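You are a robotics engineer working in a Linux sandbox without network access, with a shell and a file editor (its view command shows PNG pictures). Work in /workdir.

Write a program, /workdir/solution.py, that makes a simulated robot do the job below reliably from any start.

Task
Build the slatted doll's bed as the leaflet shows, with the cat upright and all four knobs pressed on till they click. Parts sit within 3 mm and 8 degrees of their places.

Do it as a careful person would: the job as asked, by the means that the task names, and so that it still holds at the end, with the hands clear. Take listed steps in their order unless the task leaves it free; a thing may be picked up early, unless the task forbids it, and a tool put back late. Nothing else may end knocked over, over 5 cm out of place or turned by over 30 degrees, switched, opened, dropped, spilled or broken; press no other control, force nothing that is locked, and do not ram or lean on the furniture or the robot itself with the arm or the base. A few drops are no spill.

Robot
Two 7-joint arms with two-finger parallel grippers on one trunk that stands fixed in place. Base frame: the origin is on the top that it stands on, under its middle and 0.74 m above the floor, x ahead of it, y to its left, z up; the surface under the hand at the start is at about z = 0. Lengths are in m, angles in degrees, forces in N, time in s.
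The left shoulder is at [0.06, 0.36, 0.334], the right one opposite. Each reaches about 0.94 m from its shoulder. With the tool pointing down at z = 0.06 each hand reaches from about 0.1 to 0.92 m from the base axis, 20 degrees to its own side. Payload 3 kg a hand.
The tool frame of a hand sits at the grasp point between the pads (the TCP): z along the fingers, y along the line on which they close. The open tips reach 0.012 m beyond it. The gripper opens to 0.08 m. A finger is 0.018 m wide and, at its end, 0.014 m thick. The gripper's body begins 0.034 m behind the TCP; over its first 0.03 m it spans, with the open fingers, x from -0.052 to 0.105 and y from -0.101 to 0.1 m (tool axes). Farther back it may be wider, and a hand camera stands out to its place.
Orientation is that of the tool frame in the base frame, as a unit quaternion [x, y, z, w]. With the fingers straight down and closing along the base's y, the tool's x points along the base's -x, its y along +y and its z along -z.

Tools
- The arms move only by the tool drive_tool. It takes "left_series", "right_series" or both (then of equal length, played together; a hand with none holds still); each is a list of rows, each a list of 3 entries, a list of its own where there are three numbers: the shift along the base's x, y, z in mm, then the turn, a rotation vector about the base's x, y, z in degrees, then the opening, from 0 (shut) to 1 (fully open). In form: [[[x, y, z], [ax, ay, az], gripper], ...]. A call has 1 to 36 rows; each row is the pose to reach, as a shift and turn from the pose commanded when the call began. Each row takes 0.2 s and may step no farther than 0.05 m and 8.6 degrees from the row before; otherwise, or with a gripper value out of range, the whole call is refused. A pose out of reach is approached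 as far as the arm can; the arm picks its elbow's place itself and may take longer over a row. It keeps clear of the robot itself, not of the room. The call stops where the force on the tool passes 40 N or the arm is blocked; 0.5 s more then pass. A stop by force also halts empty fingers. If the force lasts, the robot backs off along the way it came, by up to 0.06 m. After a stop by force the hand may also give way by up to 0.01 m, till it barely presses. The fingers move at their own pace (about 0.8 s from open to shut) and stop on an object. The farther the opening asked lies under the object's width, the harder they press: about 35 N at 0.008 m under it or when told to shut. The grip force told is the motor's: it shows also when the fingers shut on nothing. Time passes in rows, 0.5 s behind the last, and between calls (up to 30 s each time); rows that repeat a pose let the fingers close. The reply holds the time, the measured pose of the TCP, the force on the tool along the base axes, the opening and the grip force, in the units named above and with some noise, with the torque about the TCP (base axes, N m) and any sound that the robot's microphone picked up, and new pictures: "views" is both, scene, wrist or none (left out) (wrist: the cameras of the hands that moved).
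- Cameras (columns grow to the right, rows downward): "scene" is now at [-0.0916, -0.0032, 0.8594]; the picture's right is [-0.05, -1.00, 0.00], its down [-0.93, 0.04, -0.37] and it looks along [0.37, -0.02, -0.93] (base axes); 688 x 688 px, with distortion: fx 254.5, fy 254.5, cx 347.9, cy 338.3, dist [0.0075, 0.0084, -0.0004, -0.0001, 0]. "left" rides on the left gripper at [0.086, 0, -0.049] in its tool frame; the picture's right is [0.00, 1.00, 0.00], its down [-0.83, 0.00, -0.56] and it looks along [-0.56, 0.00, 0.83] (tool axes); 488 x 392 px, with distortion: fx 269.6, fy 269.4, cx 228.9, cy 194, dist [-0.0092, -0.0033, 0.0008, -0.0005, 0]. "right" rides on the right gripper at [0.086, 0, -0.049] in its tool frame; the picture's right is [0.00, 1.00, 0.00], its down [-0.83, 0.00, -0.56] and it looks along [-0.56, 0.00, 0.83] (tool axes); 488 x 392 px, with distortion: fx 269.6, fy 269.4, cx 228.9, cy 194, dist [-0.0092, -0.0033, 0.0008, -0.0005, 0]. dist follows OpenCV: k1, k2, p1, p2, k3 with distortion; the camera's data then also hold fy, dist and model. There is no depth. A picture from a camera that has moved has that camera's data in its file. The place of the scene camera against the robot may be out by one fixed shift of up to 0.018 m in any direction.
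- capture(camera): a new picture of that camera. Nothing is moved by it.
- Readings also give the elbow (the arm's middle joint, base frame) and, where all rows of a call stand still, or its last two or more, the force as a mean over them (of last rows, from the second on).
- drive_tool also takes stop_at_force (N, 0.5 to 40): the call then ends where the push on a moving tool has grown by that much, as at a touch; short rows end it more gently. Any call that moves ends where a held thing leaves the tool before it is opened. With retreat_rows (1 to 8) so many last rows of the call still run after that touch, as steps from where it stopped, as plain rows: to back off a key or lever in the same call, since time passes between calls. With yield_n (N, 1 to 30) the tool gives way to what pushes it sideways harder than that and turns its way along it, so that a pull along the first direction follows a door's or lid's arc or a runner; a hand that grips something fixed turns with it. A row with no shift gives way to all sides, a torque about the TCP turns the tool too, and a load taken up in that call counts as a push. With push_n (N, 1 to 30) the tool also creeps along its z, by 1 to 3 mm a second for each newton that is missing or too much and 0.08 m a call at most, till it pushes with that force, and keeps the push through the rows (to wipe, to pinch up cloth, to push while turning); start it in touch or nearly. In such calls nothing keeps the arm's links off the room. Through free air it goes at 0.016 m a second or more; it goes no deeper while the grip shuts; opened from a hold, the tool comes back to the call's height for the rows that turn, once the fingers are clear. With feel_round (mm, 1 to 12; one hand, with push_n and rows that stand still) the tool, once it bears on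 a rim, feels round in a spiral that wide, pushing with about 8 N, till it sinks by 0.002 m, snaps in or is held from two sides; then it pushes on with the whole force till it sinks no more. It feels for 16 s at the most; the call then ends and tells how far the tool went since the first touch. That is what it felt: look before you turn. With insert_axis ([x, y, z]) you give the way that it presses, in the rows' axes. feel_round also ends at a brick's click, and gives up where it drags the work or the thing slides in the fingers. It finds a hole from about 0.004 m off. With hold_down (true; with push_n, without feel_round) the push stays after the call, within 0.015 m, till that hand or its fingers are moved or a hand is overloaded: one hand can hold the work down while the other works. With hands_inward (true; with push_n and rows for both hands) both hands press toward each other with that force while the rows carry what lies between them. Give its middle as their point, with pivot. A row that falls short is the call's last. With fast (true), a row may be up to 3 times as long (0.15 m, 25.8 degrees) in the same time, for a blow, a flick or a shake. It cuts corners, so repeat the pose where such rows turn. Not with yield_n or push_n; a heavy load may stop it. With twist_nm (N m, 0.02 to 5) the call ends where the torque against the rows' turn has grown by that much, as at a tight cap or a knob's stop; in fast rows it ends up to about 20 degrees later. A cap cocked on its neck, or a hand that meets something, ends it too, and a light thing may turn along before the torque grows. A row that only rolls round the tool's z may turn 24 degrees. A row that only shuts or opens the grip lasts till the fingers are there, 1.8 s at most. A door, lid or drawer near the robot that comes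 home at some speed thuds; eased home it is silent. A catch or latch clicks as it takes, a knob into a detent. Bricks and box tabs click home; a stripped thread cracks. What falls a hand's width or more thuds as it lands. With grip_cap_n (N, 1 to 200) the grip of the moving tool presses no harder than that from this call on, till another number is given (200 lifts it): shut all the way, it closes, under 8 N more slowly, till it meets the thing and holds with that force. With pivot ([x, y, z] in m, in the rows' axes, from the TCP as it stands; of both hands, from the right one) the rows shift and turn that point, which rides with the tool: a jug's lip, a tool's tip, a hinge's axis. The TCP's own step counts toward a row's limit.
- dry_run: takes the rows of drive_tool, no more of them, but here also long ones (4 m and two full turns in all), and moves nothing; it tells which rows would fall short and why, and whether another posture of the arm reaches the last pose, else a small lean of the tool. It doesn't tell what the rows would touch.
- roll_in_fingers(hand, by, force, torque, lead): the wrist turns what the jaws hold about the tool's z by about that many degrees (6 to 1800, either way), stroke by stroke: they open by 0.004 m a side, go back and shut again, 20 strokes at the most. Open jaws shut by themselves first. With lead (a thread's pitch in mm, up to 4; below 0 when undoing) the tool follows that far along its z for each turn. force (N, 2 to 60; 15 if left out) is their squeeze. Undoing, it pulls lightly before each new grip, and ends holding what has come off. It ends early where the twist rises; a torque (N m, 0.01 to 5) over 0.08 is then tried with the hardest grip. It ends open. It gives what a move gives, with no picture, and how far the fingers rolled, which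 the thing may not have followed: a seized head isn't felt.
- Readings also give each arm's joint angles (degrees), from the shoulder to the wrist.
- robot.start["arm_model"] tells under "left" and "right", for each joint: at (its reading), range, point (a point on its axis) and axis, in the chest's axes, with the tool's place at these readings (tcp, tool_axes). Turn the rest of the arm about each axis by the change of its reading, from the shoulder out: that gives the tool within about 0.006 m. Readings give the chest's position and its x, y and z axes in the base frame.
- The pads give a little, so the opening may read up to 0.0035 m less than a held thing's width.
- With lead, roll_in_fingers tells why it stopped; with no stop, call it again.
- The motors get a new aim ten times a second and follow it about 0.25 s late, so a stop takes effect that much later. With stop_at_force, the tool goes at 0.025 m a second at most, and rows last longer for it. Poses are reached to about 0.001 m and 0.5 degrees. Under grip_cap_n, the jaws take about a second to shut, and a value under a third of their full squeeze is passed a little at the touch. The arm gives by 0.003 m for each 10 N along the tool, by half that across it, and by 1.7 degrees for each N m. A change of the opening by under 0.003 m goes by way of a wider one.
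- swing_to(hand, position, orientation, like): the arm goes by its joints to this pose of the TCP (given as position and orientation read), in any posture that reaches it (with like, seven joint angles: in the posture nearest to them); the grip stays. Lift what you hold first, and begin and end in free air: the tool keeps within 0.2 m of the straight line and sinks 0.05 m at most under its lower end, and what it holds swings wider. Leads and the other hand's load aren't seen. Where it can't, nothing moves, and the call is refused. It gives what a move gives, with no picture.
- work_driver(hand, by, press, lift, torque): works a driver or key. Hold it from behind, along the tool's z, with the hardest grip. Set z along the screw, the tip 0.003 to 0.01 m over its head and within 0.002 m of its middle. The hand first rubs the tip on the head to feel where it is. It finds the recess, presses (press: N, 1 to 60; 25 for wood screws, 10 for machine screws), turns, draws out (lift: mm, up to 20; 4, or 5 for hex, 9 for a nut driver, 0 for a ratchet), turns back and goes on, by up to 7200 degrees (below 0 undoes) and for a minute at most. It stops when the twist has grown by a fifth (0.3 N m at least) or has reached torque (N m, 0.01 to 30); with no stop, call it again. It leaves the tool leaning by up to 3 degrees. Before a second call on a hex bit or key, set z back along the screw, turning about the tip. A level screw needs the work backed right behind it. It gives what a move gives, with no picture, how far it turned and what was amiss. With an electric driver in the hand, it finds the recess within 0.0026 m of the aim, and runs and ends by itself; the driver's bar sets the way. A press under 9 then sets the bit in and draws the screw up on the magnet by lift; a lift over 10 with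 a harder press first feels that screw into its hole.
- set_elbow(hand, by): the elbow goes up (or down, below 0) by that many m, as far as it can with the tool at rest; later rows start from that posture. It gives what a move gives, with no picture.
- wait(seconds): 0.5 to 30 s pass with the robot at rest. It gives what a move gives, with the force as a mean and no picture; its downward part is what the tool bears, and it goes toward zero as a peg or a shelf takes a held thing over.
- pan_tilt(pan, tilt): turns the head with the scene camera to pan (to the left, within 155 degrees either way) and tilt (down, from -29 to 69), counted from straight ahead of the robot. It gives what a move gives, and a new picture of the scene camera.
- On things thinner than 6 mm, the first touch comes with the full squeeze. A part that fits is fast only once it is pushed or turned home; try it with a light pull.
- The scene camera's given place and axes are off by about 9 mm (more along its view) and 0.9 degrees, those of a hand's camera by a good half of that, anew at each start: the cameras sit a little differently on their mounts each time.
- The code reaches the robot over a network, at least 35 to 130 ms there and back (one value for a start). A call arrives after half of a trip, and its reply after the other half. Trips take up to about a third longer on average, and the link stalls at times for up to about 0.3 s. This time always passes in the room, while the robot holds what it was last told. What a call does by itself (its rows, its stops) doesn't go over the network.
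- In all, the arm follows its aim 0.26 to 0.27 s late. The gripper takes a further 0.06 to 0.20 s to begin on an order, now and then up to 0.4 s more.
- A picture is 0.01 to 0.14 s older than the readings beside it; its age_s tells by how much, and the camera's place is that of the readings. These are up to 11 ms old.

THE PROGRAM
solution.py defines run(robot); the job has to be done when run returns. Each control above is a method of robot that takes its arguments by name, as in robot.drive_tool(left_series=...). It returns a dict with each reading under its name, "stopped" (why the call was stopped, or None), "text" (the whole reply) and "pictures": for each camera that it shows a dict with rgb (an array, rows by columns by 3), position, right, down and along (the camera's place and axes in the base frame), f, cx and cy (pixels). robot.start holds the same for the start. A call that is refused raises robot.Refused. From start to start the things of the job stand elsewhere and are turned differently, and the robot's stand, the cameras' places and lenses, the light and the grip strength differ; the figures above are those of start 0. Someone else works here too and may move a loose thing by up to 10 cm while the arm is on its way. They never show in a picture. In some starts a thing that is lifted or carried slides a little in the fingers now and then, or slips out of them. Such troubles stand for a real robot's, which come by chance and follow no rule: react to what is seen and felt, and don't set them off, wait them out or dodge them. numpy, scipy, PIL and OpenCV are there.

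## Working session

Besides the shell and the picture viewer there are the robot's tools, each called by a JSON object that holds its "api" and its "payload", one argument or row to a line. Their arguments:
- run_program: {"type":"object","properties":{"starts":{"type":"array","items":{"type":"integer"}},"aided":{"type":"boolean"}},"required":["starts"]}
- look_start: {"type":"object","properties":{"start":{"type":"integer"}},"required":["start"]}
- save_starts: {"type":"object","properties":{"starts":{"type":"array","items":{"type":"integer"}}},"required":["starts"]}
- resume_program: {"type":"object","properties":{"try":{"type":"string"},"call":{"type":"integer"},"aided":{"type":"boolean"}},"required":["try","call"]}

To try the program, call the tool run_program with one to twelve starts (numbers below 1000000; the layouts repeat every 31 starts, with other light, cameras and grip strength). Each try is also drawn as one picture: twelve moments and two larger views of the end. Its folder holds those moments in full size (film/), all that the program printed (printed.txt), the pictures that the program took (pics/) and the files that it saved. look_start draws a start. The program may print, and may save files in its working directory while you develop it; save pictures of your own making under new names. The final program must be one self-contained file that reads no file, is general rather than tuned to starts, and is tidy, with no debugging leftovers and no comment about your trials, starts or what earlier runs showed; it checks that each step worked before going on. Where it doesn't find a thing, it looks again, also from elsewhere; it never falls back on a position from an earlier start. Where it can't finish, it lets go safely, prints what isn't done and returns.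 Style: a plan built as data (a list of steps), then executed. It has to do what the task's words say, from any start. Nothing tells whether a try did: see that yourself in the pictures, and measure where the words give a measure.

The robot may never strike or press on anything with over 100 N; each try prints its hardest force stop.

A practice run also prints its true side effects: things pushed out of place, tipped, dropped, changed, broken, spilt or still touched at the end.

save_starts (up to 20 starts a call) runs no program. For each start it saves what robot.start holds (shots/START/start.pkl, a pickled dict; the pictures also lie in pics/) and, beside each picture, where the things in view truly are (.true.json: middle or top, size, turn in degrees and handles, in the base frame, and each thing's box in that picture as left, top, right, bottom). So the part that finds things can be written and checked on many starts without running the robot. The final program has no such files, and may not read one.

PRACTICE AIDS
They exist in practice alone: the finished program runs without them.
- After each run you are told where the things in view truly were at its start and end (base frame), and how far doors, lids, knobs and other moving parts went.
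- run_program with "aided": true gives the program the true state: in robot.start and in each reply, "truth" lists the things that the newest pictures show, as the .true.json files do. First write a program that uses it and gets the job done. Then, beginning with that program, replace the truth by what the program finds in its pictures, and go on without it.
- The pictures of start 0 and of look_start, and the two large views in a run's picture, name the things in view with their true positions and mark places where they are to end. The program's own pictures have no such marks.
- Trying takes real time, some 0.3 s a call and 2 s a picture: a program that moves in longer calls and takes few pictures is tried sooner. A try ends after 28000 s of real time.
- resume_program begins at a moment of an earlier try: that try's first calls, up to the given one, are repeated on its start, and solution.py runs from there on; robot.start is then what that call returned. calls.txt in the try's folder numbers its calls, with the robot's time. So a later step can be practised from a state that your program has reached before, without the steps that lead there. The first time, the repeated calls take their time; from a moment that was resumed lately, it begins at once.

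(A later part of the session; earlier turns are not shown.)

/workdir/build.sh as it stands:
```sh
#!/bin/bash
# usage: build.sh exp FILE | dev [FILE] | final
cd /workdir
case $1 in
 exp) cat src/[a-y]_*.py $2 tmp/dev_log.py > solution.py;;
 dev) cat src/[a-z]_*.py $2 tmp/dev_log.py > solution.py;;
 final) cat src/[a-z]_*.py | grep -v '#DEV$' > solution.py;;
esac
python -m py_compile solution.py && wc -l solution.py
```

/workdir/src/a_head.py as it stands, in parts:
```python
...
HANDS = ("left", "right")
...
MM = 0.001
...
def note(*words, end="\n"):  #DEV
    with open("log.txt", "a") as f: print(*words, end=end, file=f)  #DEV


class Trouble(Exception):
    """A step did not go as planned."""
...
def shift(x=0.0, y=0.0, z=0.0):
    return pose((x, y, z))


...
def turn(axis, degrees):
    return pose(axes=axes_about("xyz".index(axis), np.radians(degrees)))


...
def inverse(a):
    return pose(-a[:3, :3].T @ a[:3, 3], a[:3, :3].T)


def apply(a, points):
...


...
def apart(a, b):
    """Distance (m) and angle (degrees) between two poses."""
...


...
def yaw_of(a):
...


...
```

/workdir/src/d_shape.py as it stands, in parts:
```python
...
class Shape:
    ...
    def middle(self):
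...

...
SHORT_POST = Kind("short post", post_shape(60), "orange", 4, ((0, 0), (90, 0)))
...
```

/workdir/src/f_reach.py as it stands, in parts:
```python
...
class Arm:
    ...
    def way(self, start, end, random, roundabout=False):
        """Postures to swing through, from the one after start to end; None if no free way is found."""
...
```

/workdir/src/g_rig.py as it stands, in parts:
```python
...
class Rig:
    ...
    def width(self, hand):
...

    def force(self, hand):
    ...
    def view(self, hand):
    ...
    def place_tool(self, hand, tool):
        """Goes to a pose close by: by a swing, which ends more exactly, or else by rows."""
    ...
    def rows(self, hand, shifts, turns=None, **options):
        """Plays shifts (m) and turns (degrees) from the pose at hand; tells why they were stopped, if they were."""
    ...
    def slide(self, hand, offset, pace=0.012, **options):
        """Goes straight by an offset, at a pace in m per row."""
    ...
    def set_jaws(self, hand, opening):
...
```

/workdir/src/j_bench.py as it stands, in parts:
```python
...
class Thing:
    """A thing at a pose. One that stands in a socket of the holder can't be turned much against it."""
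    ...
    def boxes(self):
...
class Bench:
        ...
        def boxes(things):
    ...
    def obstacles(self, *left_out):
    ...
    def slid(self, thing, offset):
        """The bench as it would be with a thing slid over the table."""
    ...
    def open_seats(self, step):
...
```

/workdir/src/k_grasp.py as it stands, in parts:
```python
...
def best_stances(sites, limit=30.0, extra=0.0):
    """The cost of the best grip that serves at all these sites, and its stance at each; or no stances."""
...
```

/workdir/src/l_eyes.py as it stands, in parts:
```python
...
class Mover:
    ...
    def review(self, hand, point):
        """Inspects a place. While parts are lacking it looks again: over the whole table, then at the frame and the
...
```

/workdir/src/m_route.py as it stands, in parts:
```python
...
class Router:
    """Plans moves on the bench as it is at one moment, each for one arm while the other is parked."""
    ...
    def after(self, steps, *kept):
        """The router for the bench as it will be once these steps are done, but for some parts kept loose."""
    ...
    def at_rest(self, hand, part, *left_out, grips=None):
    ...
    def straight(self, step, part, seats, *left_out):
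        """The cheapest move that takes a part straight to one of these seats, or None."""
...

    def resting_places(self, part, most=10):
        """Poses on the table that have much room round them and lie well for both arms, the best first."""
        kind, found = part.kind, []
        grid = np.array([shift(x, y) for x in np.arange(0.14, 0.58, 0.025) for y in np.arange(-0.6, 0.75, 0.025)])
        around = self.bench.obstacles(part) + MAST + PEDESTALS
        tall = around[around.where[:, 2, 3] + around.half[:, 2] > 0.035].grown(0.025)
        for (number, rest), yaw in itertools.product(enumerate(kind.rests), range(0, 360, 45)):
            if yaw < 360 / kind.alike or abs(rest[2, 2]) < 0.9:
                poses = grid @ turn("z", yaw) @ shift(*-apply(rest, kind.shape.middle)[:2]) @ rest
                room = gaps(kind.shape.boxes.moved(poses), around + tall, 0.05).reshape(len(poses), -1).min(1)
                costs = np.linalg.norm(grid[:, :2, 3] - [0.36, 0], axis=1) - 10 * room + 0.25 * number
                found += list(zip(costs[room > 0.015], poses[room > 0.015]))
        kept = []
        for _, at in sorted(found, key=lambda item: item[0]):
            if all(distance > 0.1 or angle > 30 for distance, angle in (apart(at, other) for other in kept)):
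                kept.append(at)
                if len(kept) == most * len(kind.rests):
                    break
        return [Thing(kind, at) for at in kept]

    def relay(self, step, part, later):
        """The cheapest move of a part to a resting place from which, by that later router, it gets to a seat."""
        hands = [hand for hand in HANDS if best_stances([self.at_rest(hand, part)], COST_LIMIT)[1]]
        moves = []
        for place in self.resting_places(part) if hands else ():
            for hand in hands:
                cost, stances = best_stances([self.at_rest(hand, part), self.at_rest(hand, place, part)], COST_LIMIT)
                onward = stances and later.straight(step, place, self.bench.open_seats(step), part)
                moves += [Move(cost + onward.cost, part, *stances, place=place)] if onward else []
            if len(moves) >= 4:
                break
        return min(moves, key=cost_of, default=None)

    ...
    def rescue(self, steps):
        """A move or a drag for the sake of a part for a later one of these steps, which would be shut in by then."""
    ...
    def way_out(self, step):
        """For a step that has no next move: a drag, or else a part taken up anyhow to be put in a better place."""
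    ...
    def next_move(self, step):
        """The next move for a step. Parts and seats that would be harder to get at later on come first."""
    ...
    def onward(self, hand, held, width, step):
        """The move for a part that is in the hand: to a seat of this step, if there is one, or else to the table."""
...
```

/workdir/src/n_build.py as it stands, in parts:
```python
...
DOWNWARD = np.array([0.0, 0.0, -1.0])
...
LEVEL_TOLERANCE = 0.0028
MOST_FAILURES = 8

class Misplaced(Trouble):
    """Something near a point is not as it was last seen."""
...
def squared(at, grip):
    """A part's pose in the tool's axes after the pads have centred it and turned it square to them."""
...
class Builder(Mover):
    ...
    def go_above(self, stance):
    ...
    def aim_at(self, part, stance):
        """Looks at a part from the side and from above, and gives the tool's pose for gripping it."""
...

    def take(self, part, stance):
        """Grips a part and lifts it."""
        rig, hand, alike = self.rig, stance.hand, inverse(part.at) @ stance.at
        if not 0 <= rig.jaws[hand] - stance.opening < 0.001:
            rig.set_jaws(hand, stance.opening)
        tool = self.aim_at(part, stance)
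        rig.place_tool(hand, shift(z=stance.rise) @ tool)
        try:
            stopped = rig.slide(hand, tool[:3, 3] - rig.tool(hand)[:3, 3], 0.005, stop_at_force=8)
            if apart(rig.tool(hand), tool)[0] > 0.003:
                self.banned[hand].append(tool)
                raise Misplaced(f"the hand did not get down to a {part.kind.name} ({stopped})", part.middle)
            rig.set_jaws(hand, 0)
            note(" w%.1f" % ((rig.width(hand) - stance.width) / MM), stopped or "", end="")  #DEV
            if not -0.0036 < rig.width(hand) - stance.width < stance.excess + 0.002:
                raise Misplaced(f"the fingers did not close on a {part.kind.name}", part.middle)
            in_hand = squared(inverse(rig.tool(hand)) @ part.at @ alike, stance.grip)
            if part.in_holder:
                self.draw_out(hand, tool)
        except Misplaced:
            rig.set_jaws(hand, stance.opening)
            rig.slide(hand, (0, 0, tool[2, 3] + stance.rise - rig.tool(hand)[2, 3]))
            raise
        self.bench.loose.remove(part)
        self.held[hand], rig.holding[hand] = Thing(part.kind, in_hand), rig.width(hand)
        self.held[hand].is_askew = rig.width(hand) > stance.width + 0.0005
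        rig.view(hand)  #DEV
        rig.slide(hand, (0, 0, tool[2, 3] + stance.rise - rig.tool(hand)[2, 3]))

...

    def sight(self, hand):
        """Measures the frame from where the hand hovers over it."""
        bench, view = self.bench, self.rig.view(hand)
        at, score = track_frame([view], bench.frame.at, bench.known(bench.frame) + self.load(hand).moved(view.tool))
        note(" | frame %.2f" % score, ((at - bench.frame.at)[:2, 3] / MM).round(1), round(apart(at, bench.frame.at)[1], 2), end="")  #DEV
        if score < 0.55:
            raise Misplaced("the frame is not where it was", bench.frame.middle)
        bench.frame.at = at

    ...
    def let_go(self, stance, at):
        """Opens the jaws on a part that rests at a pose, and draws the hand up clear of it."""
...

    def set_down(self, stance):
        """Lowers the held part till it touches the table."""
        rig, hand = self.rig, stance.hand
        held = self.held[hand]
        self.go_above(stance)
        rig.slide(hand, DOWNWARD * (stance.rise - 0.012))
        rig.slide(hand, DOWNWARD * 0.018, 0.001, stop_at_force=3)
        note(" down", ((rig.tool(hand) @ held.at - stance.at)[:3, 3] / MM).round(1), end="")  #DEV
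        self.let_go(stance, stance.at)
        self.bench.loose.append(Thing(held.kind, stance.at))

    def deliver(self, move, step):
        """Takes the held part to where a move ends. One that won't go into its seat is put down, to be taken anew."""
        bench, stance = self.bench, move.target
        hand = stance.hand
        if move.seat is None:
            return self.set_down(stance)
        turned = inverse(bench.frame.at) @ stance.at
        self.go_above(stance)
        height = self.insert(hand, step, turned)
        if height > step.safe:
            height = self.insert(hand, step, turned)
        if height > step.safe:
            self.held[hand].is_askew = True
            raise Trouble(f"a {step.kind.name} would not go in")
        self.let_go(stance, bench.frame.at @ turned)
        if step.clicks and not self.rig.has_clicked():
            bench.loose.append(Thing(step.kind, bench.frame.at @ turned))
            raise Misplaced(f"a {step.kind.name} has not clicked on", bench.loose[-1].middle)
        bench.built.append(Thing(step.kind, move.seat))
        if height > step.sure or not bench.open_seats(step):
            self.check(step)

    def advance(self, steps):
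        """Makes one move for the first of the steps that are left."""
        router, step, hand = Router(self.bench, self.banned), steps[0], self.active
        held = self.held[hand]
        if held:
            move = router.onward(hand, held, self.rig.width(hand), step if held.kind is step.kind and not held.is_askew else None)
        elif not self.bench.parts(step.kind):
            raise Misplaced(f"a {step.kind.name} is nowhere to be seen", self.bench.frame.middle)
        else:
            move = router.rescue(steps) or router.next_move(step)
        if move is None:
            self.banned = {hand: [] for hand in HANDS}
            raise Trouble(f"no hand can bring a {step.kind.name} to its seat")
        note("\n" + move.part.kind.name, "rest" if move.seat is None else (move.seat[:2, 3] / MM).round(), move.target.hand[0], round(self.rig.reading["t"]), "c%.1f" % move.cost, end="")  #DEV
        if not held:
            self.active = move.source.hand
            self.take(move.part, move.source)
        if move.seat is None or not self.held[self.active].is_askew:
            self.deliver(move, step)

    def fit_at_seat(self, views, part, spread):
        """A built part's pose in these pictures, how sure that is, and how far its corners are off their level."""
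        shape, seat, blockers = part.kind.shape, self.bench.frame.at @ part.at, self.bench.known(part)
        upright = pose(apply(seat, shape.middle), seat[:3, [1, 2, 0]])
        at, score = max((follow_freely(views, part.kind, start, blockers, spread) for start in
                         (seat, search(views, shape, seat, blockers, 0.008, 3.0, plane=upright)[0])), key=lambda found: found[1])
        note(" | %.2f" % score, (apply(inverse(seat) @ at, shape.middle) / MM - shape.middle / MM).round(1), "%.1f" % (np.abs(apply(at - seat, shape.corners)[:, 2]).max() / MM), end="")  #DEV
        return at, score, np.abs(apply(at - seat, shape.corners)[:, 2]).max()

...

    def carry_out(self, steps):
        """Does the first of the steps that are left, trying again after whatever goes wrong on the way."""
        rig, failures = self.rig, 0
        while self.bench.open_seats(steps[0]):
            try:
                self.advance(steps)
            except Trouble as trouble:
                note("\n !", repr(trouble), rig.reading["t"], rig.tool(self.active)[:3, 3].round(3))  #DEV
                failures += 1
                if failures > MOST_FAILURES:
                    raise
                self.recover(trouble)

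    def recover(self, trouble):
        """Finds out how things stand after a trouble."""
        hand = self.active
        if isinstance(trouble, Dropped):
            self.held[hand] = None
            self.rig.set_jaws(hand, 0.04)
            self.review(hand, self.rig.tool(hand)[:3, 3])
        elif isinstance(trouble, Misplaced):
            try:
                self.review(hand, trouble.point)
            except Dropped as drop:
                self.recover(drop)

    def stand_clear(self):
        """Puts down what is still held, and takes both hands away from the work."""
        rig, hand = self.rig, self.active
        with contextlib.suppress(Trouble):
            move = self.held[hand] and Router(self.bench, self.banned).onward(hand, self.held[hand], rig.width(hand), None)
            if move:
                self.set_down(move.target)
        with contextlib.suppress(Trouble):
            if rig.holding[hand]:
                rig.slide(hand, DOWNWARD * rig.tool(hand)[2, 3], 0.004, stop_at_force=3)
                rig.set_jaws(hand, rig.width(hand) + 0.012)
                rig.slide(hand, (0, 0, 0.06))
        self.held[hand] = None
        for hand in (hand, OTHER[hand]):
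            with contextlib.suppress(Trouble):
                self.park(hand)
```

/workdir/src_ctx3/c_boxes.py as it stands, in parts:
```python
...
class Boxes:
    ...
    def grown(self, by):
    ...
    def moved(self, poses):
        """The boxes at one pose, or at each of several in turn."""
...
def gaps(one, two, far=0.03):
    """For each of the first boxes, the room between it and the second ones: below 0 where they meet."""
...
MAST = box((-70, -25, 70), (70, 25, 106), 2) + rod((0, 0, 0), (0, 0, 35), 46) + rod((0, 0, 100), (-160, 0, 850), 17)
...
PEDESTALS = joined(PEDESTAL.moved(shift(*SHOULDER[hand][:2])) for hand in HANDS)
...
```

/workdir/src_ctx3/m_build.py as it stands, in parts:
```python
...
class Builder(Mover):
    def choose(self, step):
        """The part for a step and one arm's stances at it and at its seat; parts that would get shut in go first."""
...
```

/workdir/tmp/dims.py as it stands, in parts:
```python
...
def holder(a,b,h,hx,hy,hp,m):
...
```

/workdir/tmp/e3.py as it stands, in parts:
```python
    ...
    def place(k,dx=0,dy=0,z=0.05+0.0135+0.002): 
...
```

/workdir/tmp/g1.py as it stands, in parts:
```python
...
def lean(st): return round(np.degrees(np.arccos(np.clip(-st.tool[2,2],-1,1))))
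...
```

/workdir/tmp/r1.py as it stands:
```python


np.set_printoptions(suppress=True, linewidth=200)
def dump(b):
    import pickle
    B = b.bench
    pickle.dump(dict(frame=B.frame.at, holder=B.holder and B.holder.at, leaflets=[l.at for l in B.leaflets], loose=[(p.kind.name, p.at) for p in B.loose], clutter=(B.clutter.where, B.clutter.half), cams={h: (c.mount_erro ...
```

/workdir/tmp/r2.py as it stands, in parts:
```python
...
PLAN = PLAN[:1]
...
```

```bash
cd /workdir && python - <<'EOF'
import re
p='src/n_build.py'; s=open(p).read()
old=s[s.index('    def take(self, part, stance):'):s.index('    def sight(self, hand):')]
new='''    def back_off(self, stance, level):
        """Opens the jaws, and draws the hand up from the level at which it grips."""
        rig, hand = self.rig, stance.hand
        rig.set_jaws(hand, stance.opening)
        rig.slide(hand, (0, 0, level + stance.rise - rig.tool(hand)[2, 3]))

    def grip(self, part, stance):
        """Goes down to a part, loose or built in, and shuts the jaws on it. Gives the level of the tool."""
        rig, bench, hand = self.rig, self.bench, stance.hand
        if not 0 <= rig.jaws[hand] - stance.opening < 0.001:
            rig.set_jaws(hand, stance.opening)
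        if part in bench.built:
            hold = inverse(bench.frame.at) @ stance.tool
            self.go_above(stance)
            self.sight(hand)
            tool = bench.frame.at @ hold
        else:
            tool = self.aim_at(part, stance)
        rig.place_tool(hand, shift(z=stance.rise) @ tool)
        stopped = rig.slide(hand, tool[:3, 3] - rig.tool(hand)[:3, 3], 0.005, stop_at_force=8)
        if apart(rig.tool(hand), tool)[0] > 0.003:
            self.banned[hand].append(tool)
            self.back_off(stance, tool[2, 3])
            raise Misplaced(f"the hand did not get down to a {part.kind.name} ({stopped})", tool[:3, 3])
        rig.set_jaws(hand, 0)
        note(" w%.1f" % ((rig.width(hand) - stance.width) / MM), stopped or "", end="")  #DEV
        if not -0.0036 - stance.slack < rig.width(hand) - stance.width < stance.excess + 0.002:
            self.back_off(stance, tool[2, 3])
            raise Misplaced(f"the fingers did not close on a {part.kind.name}", tool[:3, 3])
        return tool[2, 3]

    def take(self, part, stance):
        """Grips a loose part and lifts it; out of its socket only if the holder doesn't come along."""
        rig, hand, alike = self.rig, stance.hand, inverse(part.at) @ stance.at
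        level = self.grip(part, stance)
        in_hand = squared(inverse(rig.tool(hand)) @ part.at @ alike, stance.grip)
        if part.in_holder:
            rig.rows(hand, np.outer(np.minimum(np.arange(1, 11), 6), (0, 0, 0.0026)))
            note(" Fz", rig.force(hand)[2], end="")  #DEV
            if rig.force(hand)[2] < -2.2:
                rig.slide(hand, (0, 0, level - rig.tool(hand)[2, 3]), 0.002, stop_at_force=8)
                self.back_off(stance, level)
                raise Misplaced(f"a {part.kind.name} sticks in the holder", self.bench.holder.middle)
        self.bench.loose.remove(part)
        self.held[hand], rig.holding[hand] = Thing(part.kind, in_hand), rig.width(hand)
        self.held[hand].is_askew = rig.width(hand) > stance.width + 0.0005
        rig.view(hand)  #DEV
        rig.slide(hand, (0, 0, level + stance.rise - rig.tool(hand)[2, 3]))

    def drag(self, move):
        """Slides a thing over the table, and looks where it has got to."""
        rig, stance, hand = self.rig, move.stance, move.stance.hand
        if move.handle is move.thing:
            rig.set_jaws(hand, 0)
            tool = self.aim_at(move.thing, stance)
            rig.place_tool(hand, shift(z=0.012) @ tool)
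            rig.slide(hand, DOWNWARD * 0.016, 0.001, stop_at_force=2)
            note(" press", ((rig.tool(hand) - tool)[:3, 3] / MM).round(1), end="")  #DEV
            level, options = tool[2, 3], dict(push_n=3, insert_axis=DOWNWARD.tolist())
        else:
            level, options = self.grip(move.handle, stance), dict(stop_at_force=15)
        start = rig.tool(hand)
        stopped = rig.slide(hand, move.offset, 0.005, **options)
        offset = (rig.tool(hand) - start)[:3, 3] * [1, 1, 0]
        note(" slid", (offset / MM).round(1), rig.force(hand), stopped, end="")  #DEV
        self.back_off(stance, level)
        self.bench = self.bench.slid(move.thing, offset)
        self.review(hand, move.thing.middle + offset)

'''
s=s.replace(old,new)
old=s[s.index('    def set_down(self, stance):'):s.index('        turned = inverse(bench.frame.at) @ stance.at')]
new='''    def set_down(self, move):
        """Lowers the held part till it touches the table."""
        rig, stance, hand = self.rig, move.target, move.target.hand
        self.go_above(stance)
        rig.slide(hand, DOWNWARD * (stance.rise - 0.012))
        rig.slide(hand, DOWNWARD * 0.018, 0.001, stop_at_force=3)
        note(" down", ((rig.tool(hand) @ self.held[hand].at - stance.at)[:3, 3] / MM).round(1), end="")  #DEV
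        is_askew = self.held[hand].is_askew
        self.let_go(stance, stance.at)
        self.bench.loose.append(move.place)
        if is_askew:
            self.review(hand, move.place.middle)

    def deliver(self, move, step):
        """Takes the held part to where a move ends. One that won't go into its seat is put down, to be taken anew."""
        bench, stance = self.bench, move.target
        hand = stance.hand
        if move.seat is None:
            return self.set_down(move)
'''
s=s.replace(old,new)
old=s[s.index('    def advance(self, steps):'):s.index('    def fit_at_seat(self')]
new='''    def choose(self, steps):
        """The next move for the first of the steps that are left."""
        router, step, held = Router(self.bench, self.banned), steps[0], self.held[self.active]
        parts = self.bench.parts(step.kind)
        if held:
            is_wanted = held.kind is step.kind and not held.is_askew
            move = router.onward(self.active, held, self.rig.width(self.active), step if is_wanted else None)
        elif parts:
            move = router.rescue(steps) or router.next_move(step) or router.way_out(step)
        else:
            raise Misplaced(f"a {step.kind.name} is nowhere to be seen", self.bench.frame.middle)
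        if move is None:
            self.banned = {hand: [] for hand in HANDS}
            raise Misplaced(f"no hand can bring a {step.kind.name} to its seat", (parts + [self.bench.frame])[0].middle)
        return move

    def advance(self, steps):
        """Makes one move for the first of the steps that are left."""
        move = self.choose(steps)
        if isinstance(move, Drag):
            note("\\nDRAG", move.thing.kind.name, (move.offset / MM).round(), move.handle.kind.name, move.stance.hand[0], round(self.rig.reading["t"]), "c%.1f" % move.cost, end="")  #DEV
            self.active = move.stance.hand
            return self.drag(move)
        note("\\n" + move.part.kind.name, "pluck" if move.target is None else "rest" if move.seat is None else (move.seat[:2, 3] / MM).round(), (move.target or move.source).hand[0], round(self.rig.reading["t"]), "c%.1f" % move.cost, end="")  #DEV
        if move.source:
            self.active = move.source.hand
            self.take(move.part, move.source)
        held = self.held[self.active]
        held.is_askew |= move.target is None
        if move.target and (move.seat is None or not held.is_askew):
            self.deliver(move, steps[0])

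'''
s=s.replace(old,new)
old=s[s.index('    def carry_out(self, steps):'):s.index('    def recover(self')]
new='''    def carry_out(self, steps):
        """Does the first of the steps that are left, trying again after whatever goes wrong on the way."""
        moves, failures = 0, 0
        while self.bench.open_seats(steps[0]):
            moves += 1
            if moves > MOST_MOVES:
                raise Trouble(f"no way was found to {steps[0].name}")
            try:
                self.advance(steps)
            except Trouble as trouble:
                note("\\n !", repr(trouble), self.rig.reading["t"], self.rig.tool(self.active)[:3, 3].round(3))  #DEV
                failures += 1
                if failures > MOST_FAILURES:
                    raise
                self.recover(trouble)

'''
s=s.replace(old,new)
s=s.replace("self.set_down(move.target)","self.set_down(move)")
s=s.replace("MOST_FAILURES = 8","MOST_MOVES, MOST_FAILURES = 30, 8")
open(p,'w').write(s)
EOF
grep -n "def rolled" -A12 src/d_shape.py; grep -n "class Kind" -A30 src/d_shape.py | head -90; cat tmp/g1.py | head -40
```

```text
31:    def rolled(self, degrees):
32-        """The turn of the shape about its own length."""
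33-        return shift(*self.middle) @ turn("xyz"[self.long_axis], degrees) @ shift(*-self.middle)
34-
35-    def room(self, low, high):
36-        self.boxes, self.cores = self.boxes + box(low, high), self.cores + box(low, high)
37-        return self
38-
39-    def block(self, low, high, bevel=0.0):
40-        self.room(low, high)
41-        middle, half = self.boxes.where[-1, :3, 3], self.boxes.half[-1]
42-        inner = half - bevel * MM
43-        fan = unit([d for d in itertools.product((0, 1), repeat=3) if any(d)]) * bevel * MM
171:class Kind:
172-    """A kind of thing: its shape and paint, in how many ways it is alike when turned about its z, and the
173-    tilts about its y and x in which it can rest on a level."""
174-
175-    def __init__(self, name, shape, paint, alike=1, tilts=((0, 0),)):
176-        self.name, self.shape, self.paint, self.alike = name, shape, paint, alike
177-        points = np.concatenate(shape.hulls or [shape.corners])
178-        rests = [turn("y", about_y) @ turn("x", about_x) for about_y, about_x in tilts]
179-        self.rests = [shift(z=-apply(rest, points)[:, 2].min()) @ rest for rest in rests]
180-
181-
182-ROUND = 24
183-FRAME = Kind("frame", frame_shape(), "orange")
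184-HOLDER = Kind("holder", holder_shape(), "brown")
185-LEAFLET = Kind("leaflet", leaflet_shape(), None)
186-LATH = Kind("lath", bar_shape(20, 147, 12), "pale", 2, ((0, 0), (90, 0), (0, 90)))
187-SLAT = Kind("slat", bar_shape(8, 20, 108), "orange", 2, ((0, 0), (90, 0), (0, 90)))
188-PANEL = Kind("panel", bar_shape(6, 104, 68), "purple", 2, ((0, 0), (90, 0)))
189-TALL_POST = Kind("tall post", post_shape(100), "orange", 4, ((0, 0), (90, 0)))
190-SHORT_POST = Kind("short post", post_shape(60), "orange", 4, ((0, 0), (90, 0)))
191-HEAD_RAIL = Kind("head rail", rail_shape(10), "orange", 2, ((0, 0), (90, 0), (180, 0), (0, 90)))
192-FOOT_RAIL = Kind("foot rail", rail_shape(8), "white", 2, ((0, 0), (90, 0), (180, 0), (0, 90)))
193-BALL = Kind("ball knob", ball_shape(), "white", ROUND, ((0, 0), (80.4, 0)))
194-CAP = Kind("flat knob", cap_shape(), "pink", ROUND, ((0, 0), (90, 0), (180, 0)))
195-SOCKETS = {TALL_POST: [shift(x * MM, 0.062, 0.006) for x in (-78, -26)],
196-           SLAT: [shift(x * MM, 0, 0.006) for x in (-78, -26, 26, 78)],
197-           PANEL: [shift(0, -0.063, 0.006) @ turn("z", 90)]}
import sys,glob,pickle,time
exec(''.join(open(f).read() for f in sorted(glob.glob('/workdir/src/[a-z]_*.py'))))
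np.set_printoptions(precision=1,suppress=True,linewidth=170)
K={k.name:k for k in KIT}
def bench(s):
    d=pickle.load(open(f'/workdir/tmp/stock/{s}.pkl','rb')); B=Bench(); B.unseen=Boxes(); B.frame=Thing(FRAME,d['frame']); B.holder=Thing(HOLDER,d['holder'])
    B.leaflets=[Thing(LEAFLET,a) for a in d['leaflets']]; B.loose=[Thing(K[n],a) for n,a in d['loose']]; B.clutter=Boxes(*d['clutter']); B.holder_home=B.holder.middle
    for p in B.loose: p.in_holder=p.kind in SOCKETS
    return B
def lean(st): return round(np.degrees(np.arccos(np.clip(-st.tool[2,2],-1,1))))
def router(s): return Router(bench(s),{h:[] for h in HANDS})
```

```bash
cd /workdir && python - <<'EOF'
p='src/n_build.py'; s=open(p).read()
s=s.replace('''    def grip(self, part, stance):
        """Goes down to a part, loose or built in, and shuts the jaws on it. Gives the level of the tool."""''','''    def grip(self, part, stance, slack=0.0):
        """Goes down to a part, loose or built in, and shuts the jaws on it; they may close by a slack more than
        its width lets expect. Gives the level of the tool."""''')
s=s.replace("-0.0036 - stance.slack <","-0.0036 - slack <")
s=s.replace('''    def take(self, part, stance):
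        """Grips a loose part and lifts it; out of its socket only if the holder doesn't come along."""
        rig, hand, alike = self.rig, stance.hand, inverse(part.at) @ stance.at
        level = self.grip(part, stance)
''','''    def take(self, move):
        """Grips a loose part and lifts it; out of its socket only if the holder doesn't come along."""
        rig, part, stance, is_rough = self.rig, move.part, move.source, move.target is None
        hand, alike = stance.hand, inverse(part.at) @ stance.at
        level = self.grip(part, stance, is_rough * stance.width / 2)
''')
s=s.replace("self.held[hand].is_askew = rig.width(hand) > stance.width + 0.0005","self.held[hand].is_askew = is_rough or rig.width(hand) > stance.width + 0.0005")
s=s.replace('''            self.take(move.part, move.source)
        held = self.held[self.active]
        held.is_askew |= move.target is None
        if move.target and (move.seat is None or not held.is_askew):
            self.deliver(move, steps[0])
''','''            self.take(move)
        if move.target and not (move.seat is not None and self.held[self.active].is_askew):
            self.deliver(move, steps[0])
''')
open(p,'w').write(s)
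EOF
cat > tmp/g7.py <<'EOF'
from g1 import *
R0=router(18); p=min(R0.bench.parts(SHORT_POST),key=lambda p:np.linalg.norm(p.middle[:2]-[.17,.48]))
R=R0.after(PLAN[:4],p); R.bench.loose=[q for q in R.bench.loose]; print(p.middle*1e3,yaw_of(p.at),p.at[2,:3],p.at[:3,2])
for h in HANDS:
    c,st=best_stances([R.at_rest(h,p)],80)
    if st:
        st=st[0]; print(h,c,'lean',lean(st),'z',st.tool[:3,2]*10,'y',st.tool[:3,1]*10,'grip',st.grip[:3,3]*1e3,'q',st.above.round())
for pl in R.resting_places(p):
    c,st=best_stances([R.at_rest('left',p),R.at_rest('left',pl,p)],80)
    on=R.straight(PLAN[4],pl,PLAN[4].seats,p)
    print(pl.middle*1e3,pl.at[:3,2],round(c,1),st and lean(st[1]),on and round(on.cost,1))
EOF
cd tmp && python g7.py && python g4.py a.png 18
```

```text
[169.1 484.4  11. ] 177.93637386177625 [-1.  0.  0.] [-1.  0.  0.]
left 9.919795531302402 lean 45 z [-7.1 -0.2 -7.1] y [ 0.4 10.  -0.7] grip [ 0.  -8.  46.3] q [-58.   5.  24. 170. -31.  51.  -7.]
[ 315.  -175.    42.8] [0. 0. 1.] inf None 0.0
[ 315.  -175.    42.8] [0. 0. 1.] inf None 0.0
[165.    0.   42.8] [0. 0. 1.] inf None 0.0
[165.    0.   42.8] [0. 0. 1.] inf None 0.0
[ 465.  -175.    42.8] [0. 0. 1.] inf None 0.0
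[ 215.  -150.    42.8] [0. 0. 1.] inf None 0.9
[190.  100.   42.8] [0. 0. 1.] inf None 0.1
[ 440.  -200.    42.8] [0. 0. 1.] inf None 0.0
[ 165.  -100.    42.8] [0. 0. 1.] inf None 0.1
[165.  100.   42.8] [0. 0. 1.] inf None 0.1
[ 215.  -200.    42.8] [0. 0. 1.] inf None 1.7
[ 390.  -250.    42.8] [0. 0. 1.] inf None 0.0
[ 365.  -275.    42.8] [0. 0. 1.] inf None 0.0
[ 240.  -250.    42.8] [0. 0. 1.] inf None 1.8
[ 265.  -300.    42.8] [0. 0. 1.] inf None 1.6
[ 140.  -225.    42.8] [0. 0. 1.] inf None 4.0
[ 315.  -325.    42.8] [0. 0. 1.] inf None 0.8
[ 415.  -350.    42.8] [0. 0. 1.] inf None 0.4
[ 215.  -350.    42.8] [0. 0. 1.] inf None 4.6
[ 290. -175.   11.] [1. 0. 0.] 15.7 30 None
```

View /workdir/tmp/a.png

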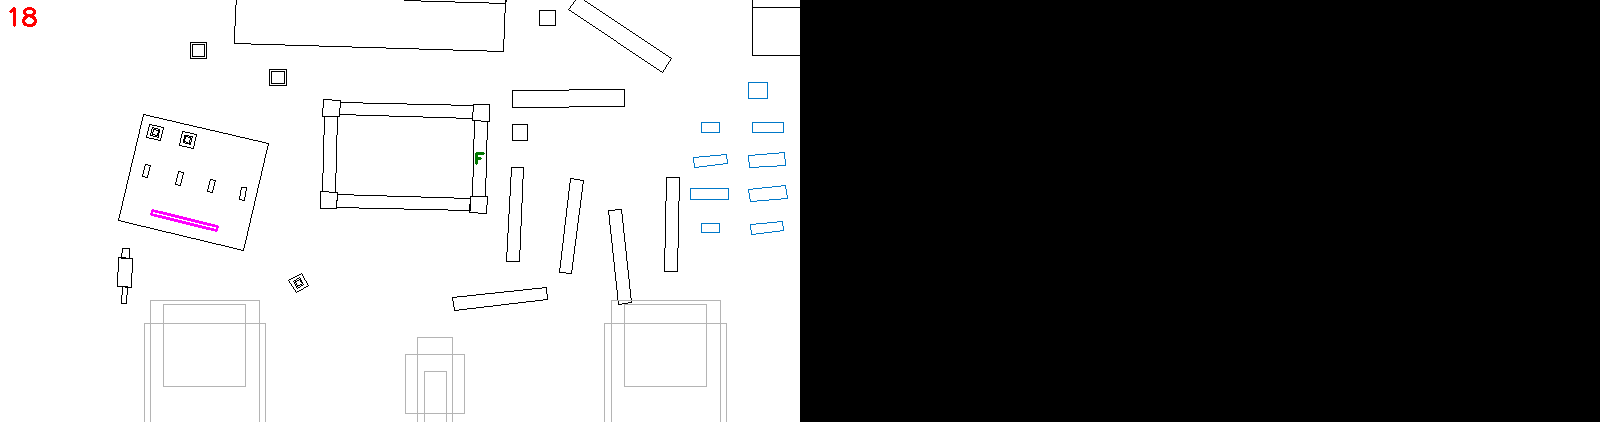

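```bash
cd /workdir && python - <<'EOF'
p='src/m_route.py'; s=open(p).read()
old=s[s.index('    def resting_places(self'):s.index('    def relay(self')]
new='''    def resting_places(self, part, most=10):
        """For each way a part can rest, poses on the table that have much room round them and lie well for both
        arms. The best come first."""
        kind, places = part.kind, []
        grid = np.array([shift(x, y) for x in np.arange(0.14, 0.58, 0.025) for y in np.arange(-0.6, 0.75, 0.025)])
        around = self.bench.obstacles(part) + MAST + PEDESTALS
        tall = around[around.where[:, 2, 3] + around.half[:, 2] > 0.035].grown(0.025)
        for number, rest in enumerate(kind.rests):
            centred, found, kept = shift(*-apply(rest, kind.shape.middle)[:2]) @ rest, [], []
            for yaw in range(0, 360 // kind.alike if abs(rest[2, 2]) > 0.9 else 360, 45):
                poses = grid @ turn("z", yaw) @ centred
                room = gaps(kind.shape.boxes.moved(poses), around + tall, 0.05).reshape(len(poses), -1).min(1)
                costs = np.linalg.norm(grid[:, :2, 3] - [0.36, 0], axis=1) - 10 * room + 0.25 * number
                found += list(zip(costs[room > 0.015], poses[room > 0.015]))
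            for cost, at in sorted(found, key=lambda item: item[0]):
                if all(distance > 0.1 or angle > 30 for distance, angle in (apart(at, other) for _, other in kept)):
                    kept.append((cost, at))
                    if len(kept) == most:
                        break
            places += kept
        return [Thing(kind, at) for _, at in sorted(places, key=lambda item: item[0])]

'''
s=s.replace(old,new)
open(p,'w').write(s)
EOF
cd tmp && (python g3.py 18 2 5 > g3a.txt 2>&1 & python g3.py 7 8 9 > g3b.txt 2>&1; wait; cat g3a.txt g3b.txt)
```

```text
18  | l3 l3c l1 l4 l10 | r1 l2 | r1 r1 l4 l8/45,45 | r0 | r4 R:shor:l27/45,45c l8/30,60 | l13/45,45 | r1 | r0 l1 | r0 l1 t 33
2  | l3c l9c l1 l4 r13c | r0 r0 | r0 r0 r1 r1 | r1 | r3 DRAG[short post [25. 43.] by short post r lean30 c18] l18/30,60c | r2 | r2 | l0 r0 | l1 l2 t 88
5  | l4c r6 l3 r6c l9c | r0 r1 | r0 r0 r0 r1 | l1 | r9/30,60c l1 | r5 | l4 | l0 r1 | l0 l2 t 37
7  | l3c r4 l3 l5 l14 | l2 r4 | r3 r5 l4 DRAG[frame [30.  0.] by lath r lean0 c4] r2 | r1 | r1 r3 | r4 | r0 | l0 r1 | r0 r2 t 57
8  | r2 l6 r7c r6c r4c | l1 l7/45,45 | r1 l4 l5 l6 | r1 | r0 PLUCK(w29)shor:l16/45,45 r0 | l14/45,45 | r5 | r0 l7/45,45 | r0 l1 t 47
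9  | S:DRAG[holder [ 15. -26.] by slat r lean30 c13] l3c l9 r1 l2 l7 | r1 r1 | r1 r2 r4 r4 | r0 | r1 l2 | r10 | l8 | l0 r1 | l0 l1 t 54
```

```bash
cd /workdir && python - <<'EOF'
p='src/n_build.py'; s=open(p).read()
s=s.replace('''        if move.handle is move.thing:
            rig.set_jaws(hand, 0)
''','''        if move.handle is move.thing:
            stance.opening = 0.0
            rig.set_jaws(hand, 0)
''')
open(p,'w').write(s)
EOF
./build.sh dev tmp/r1.py
```

```text
2398 solution.py
```

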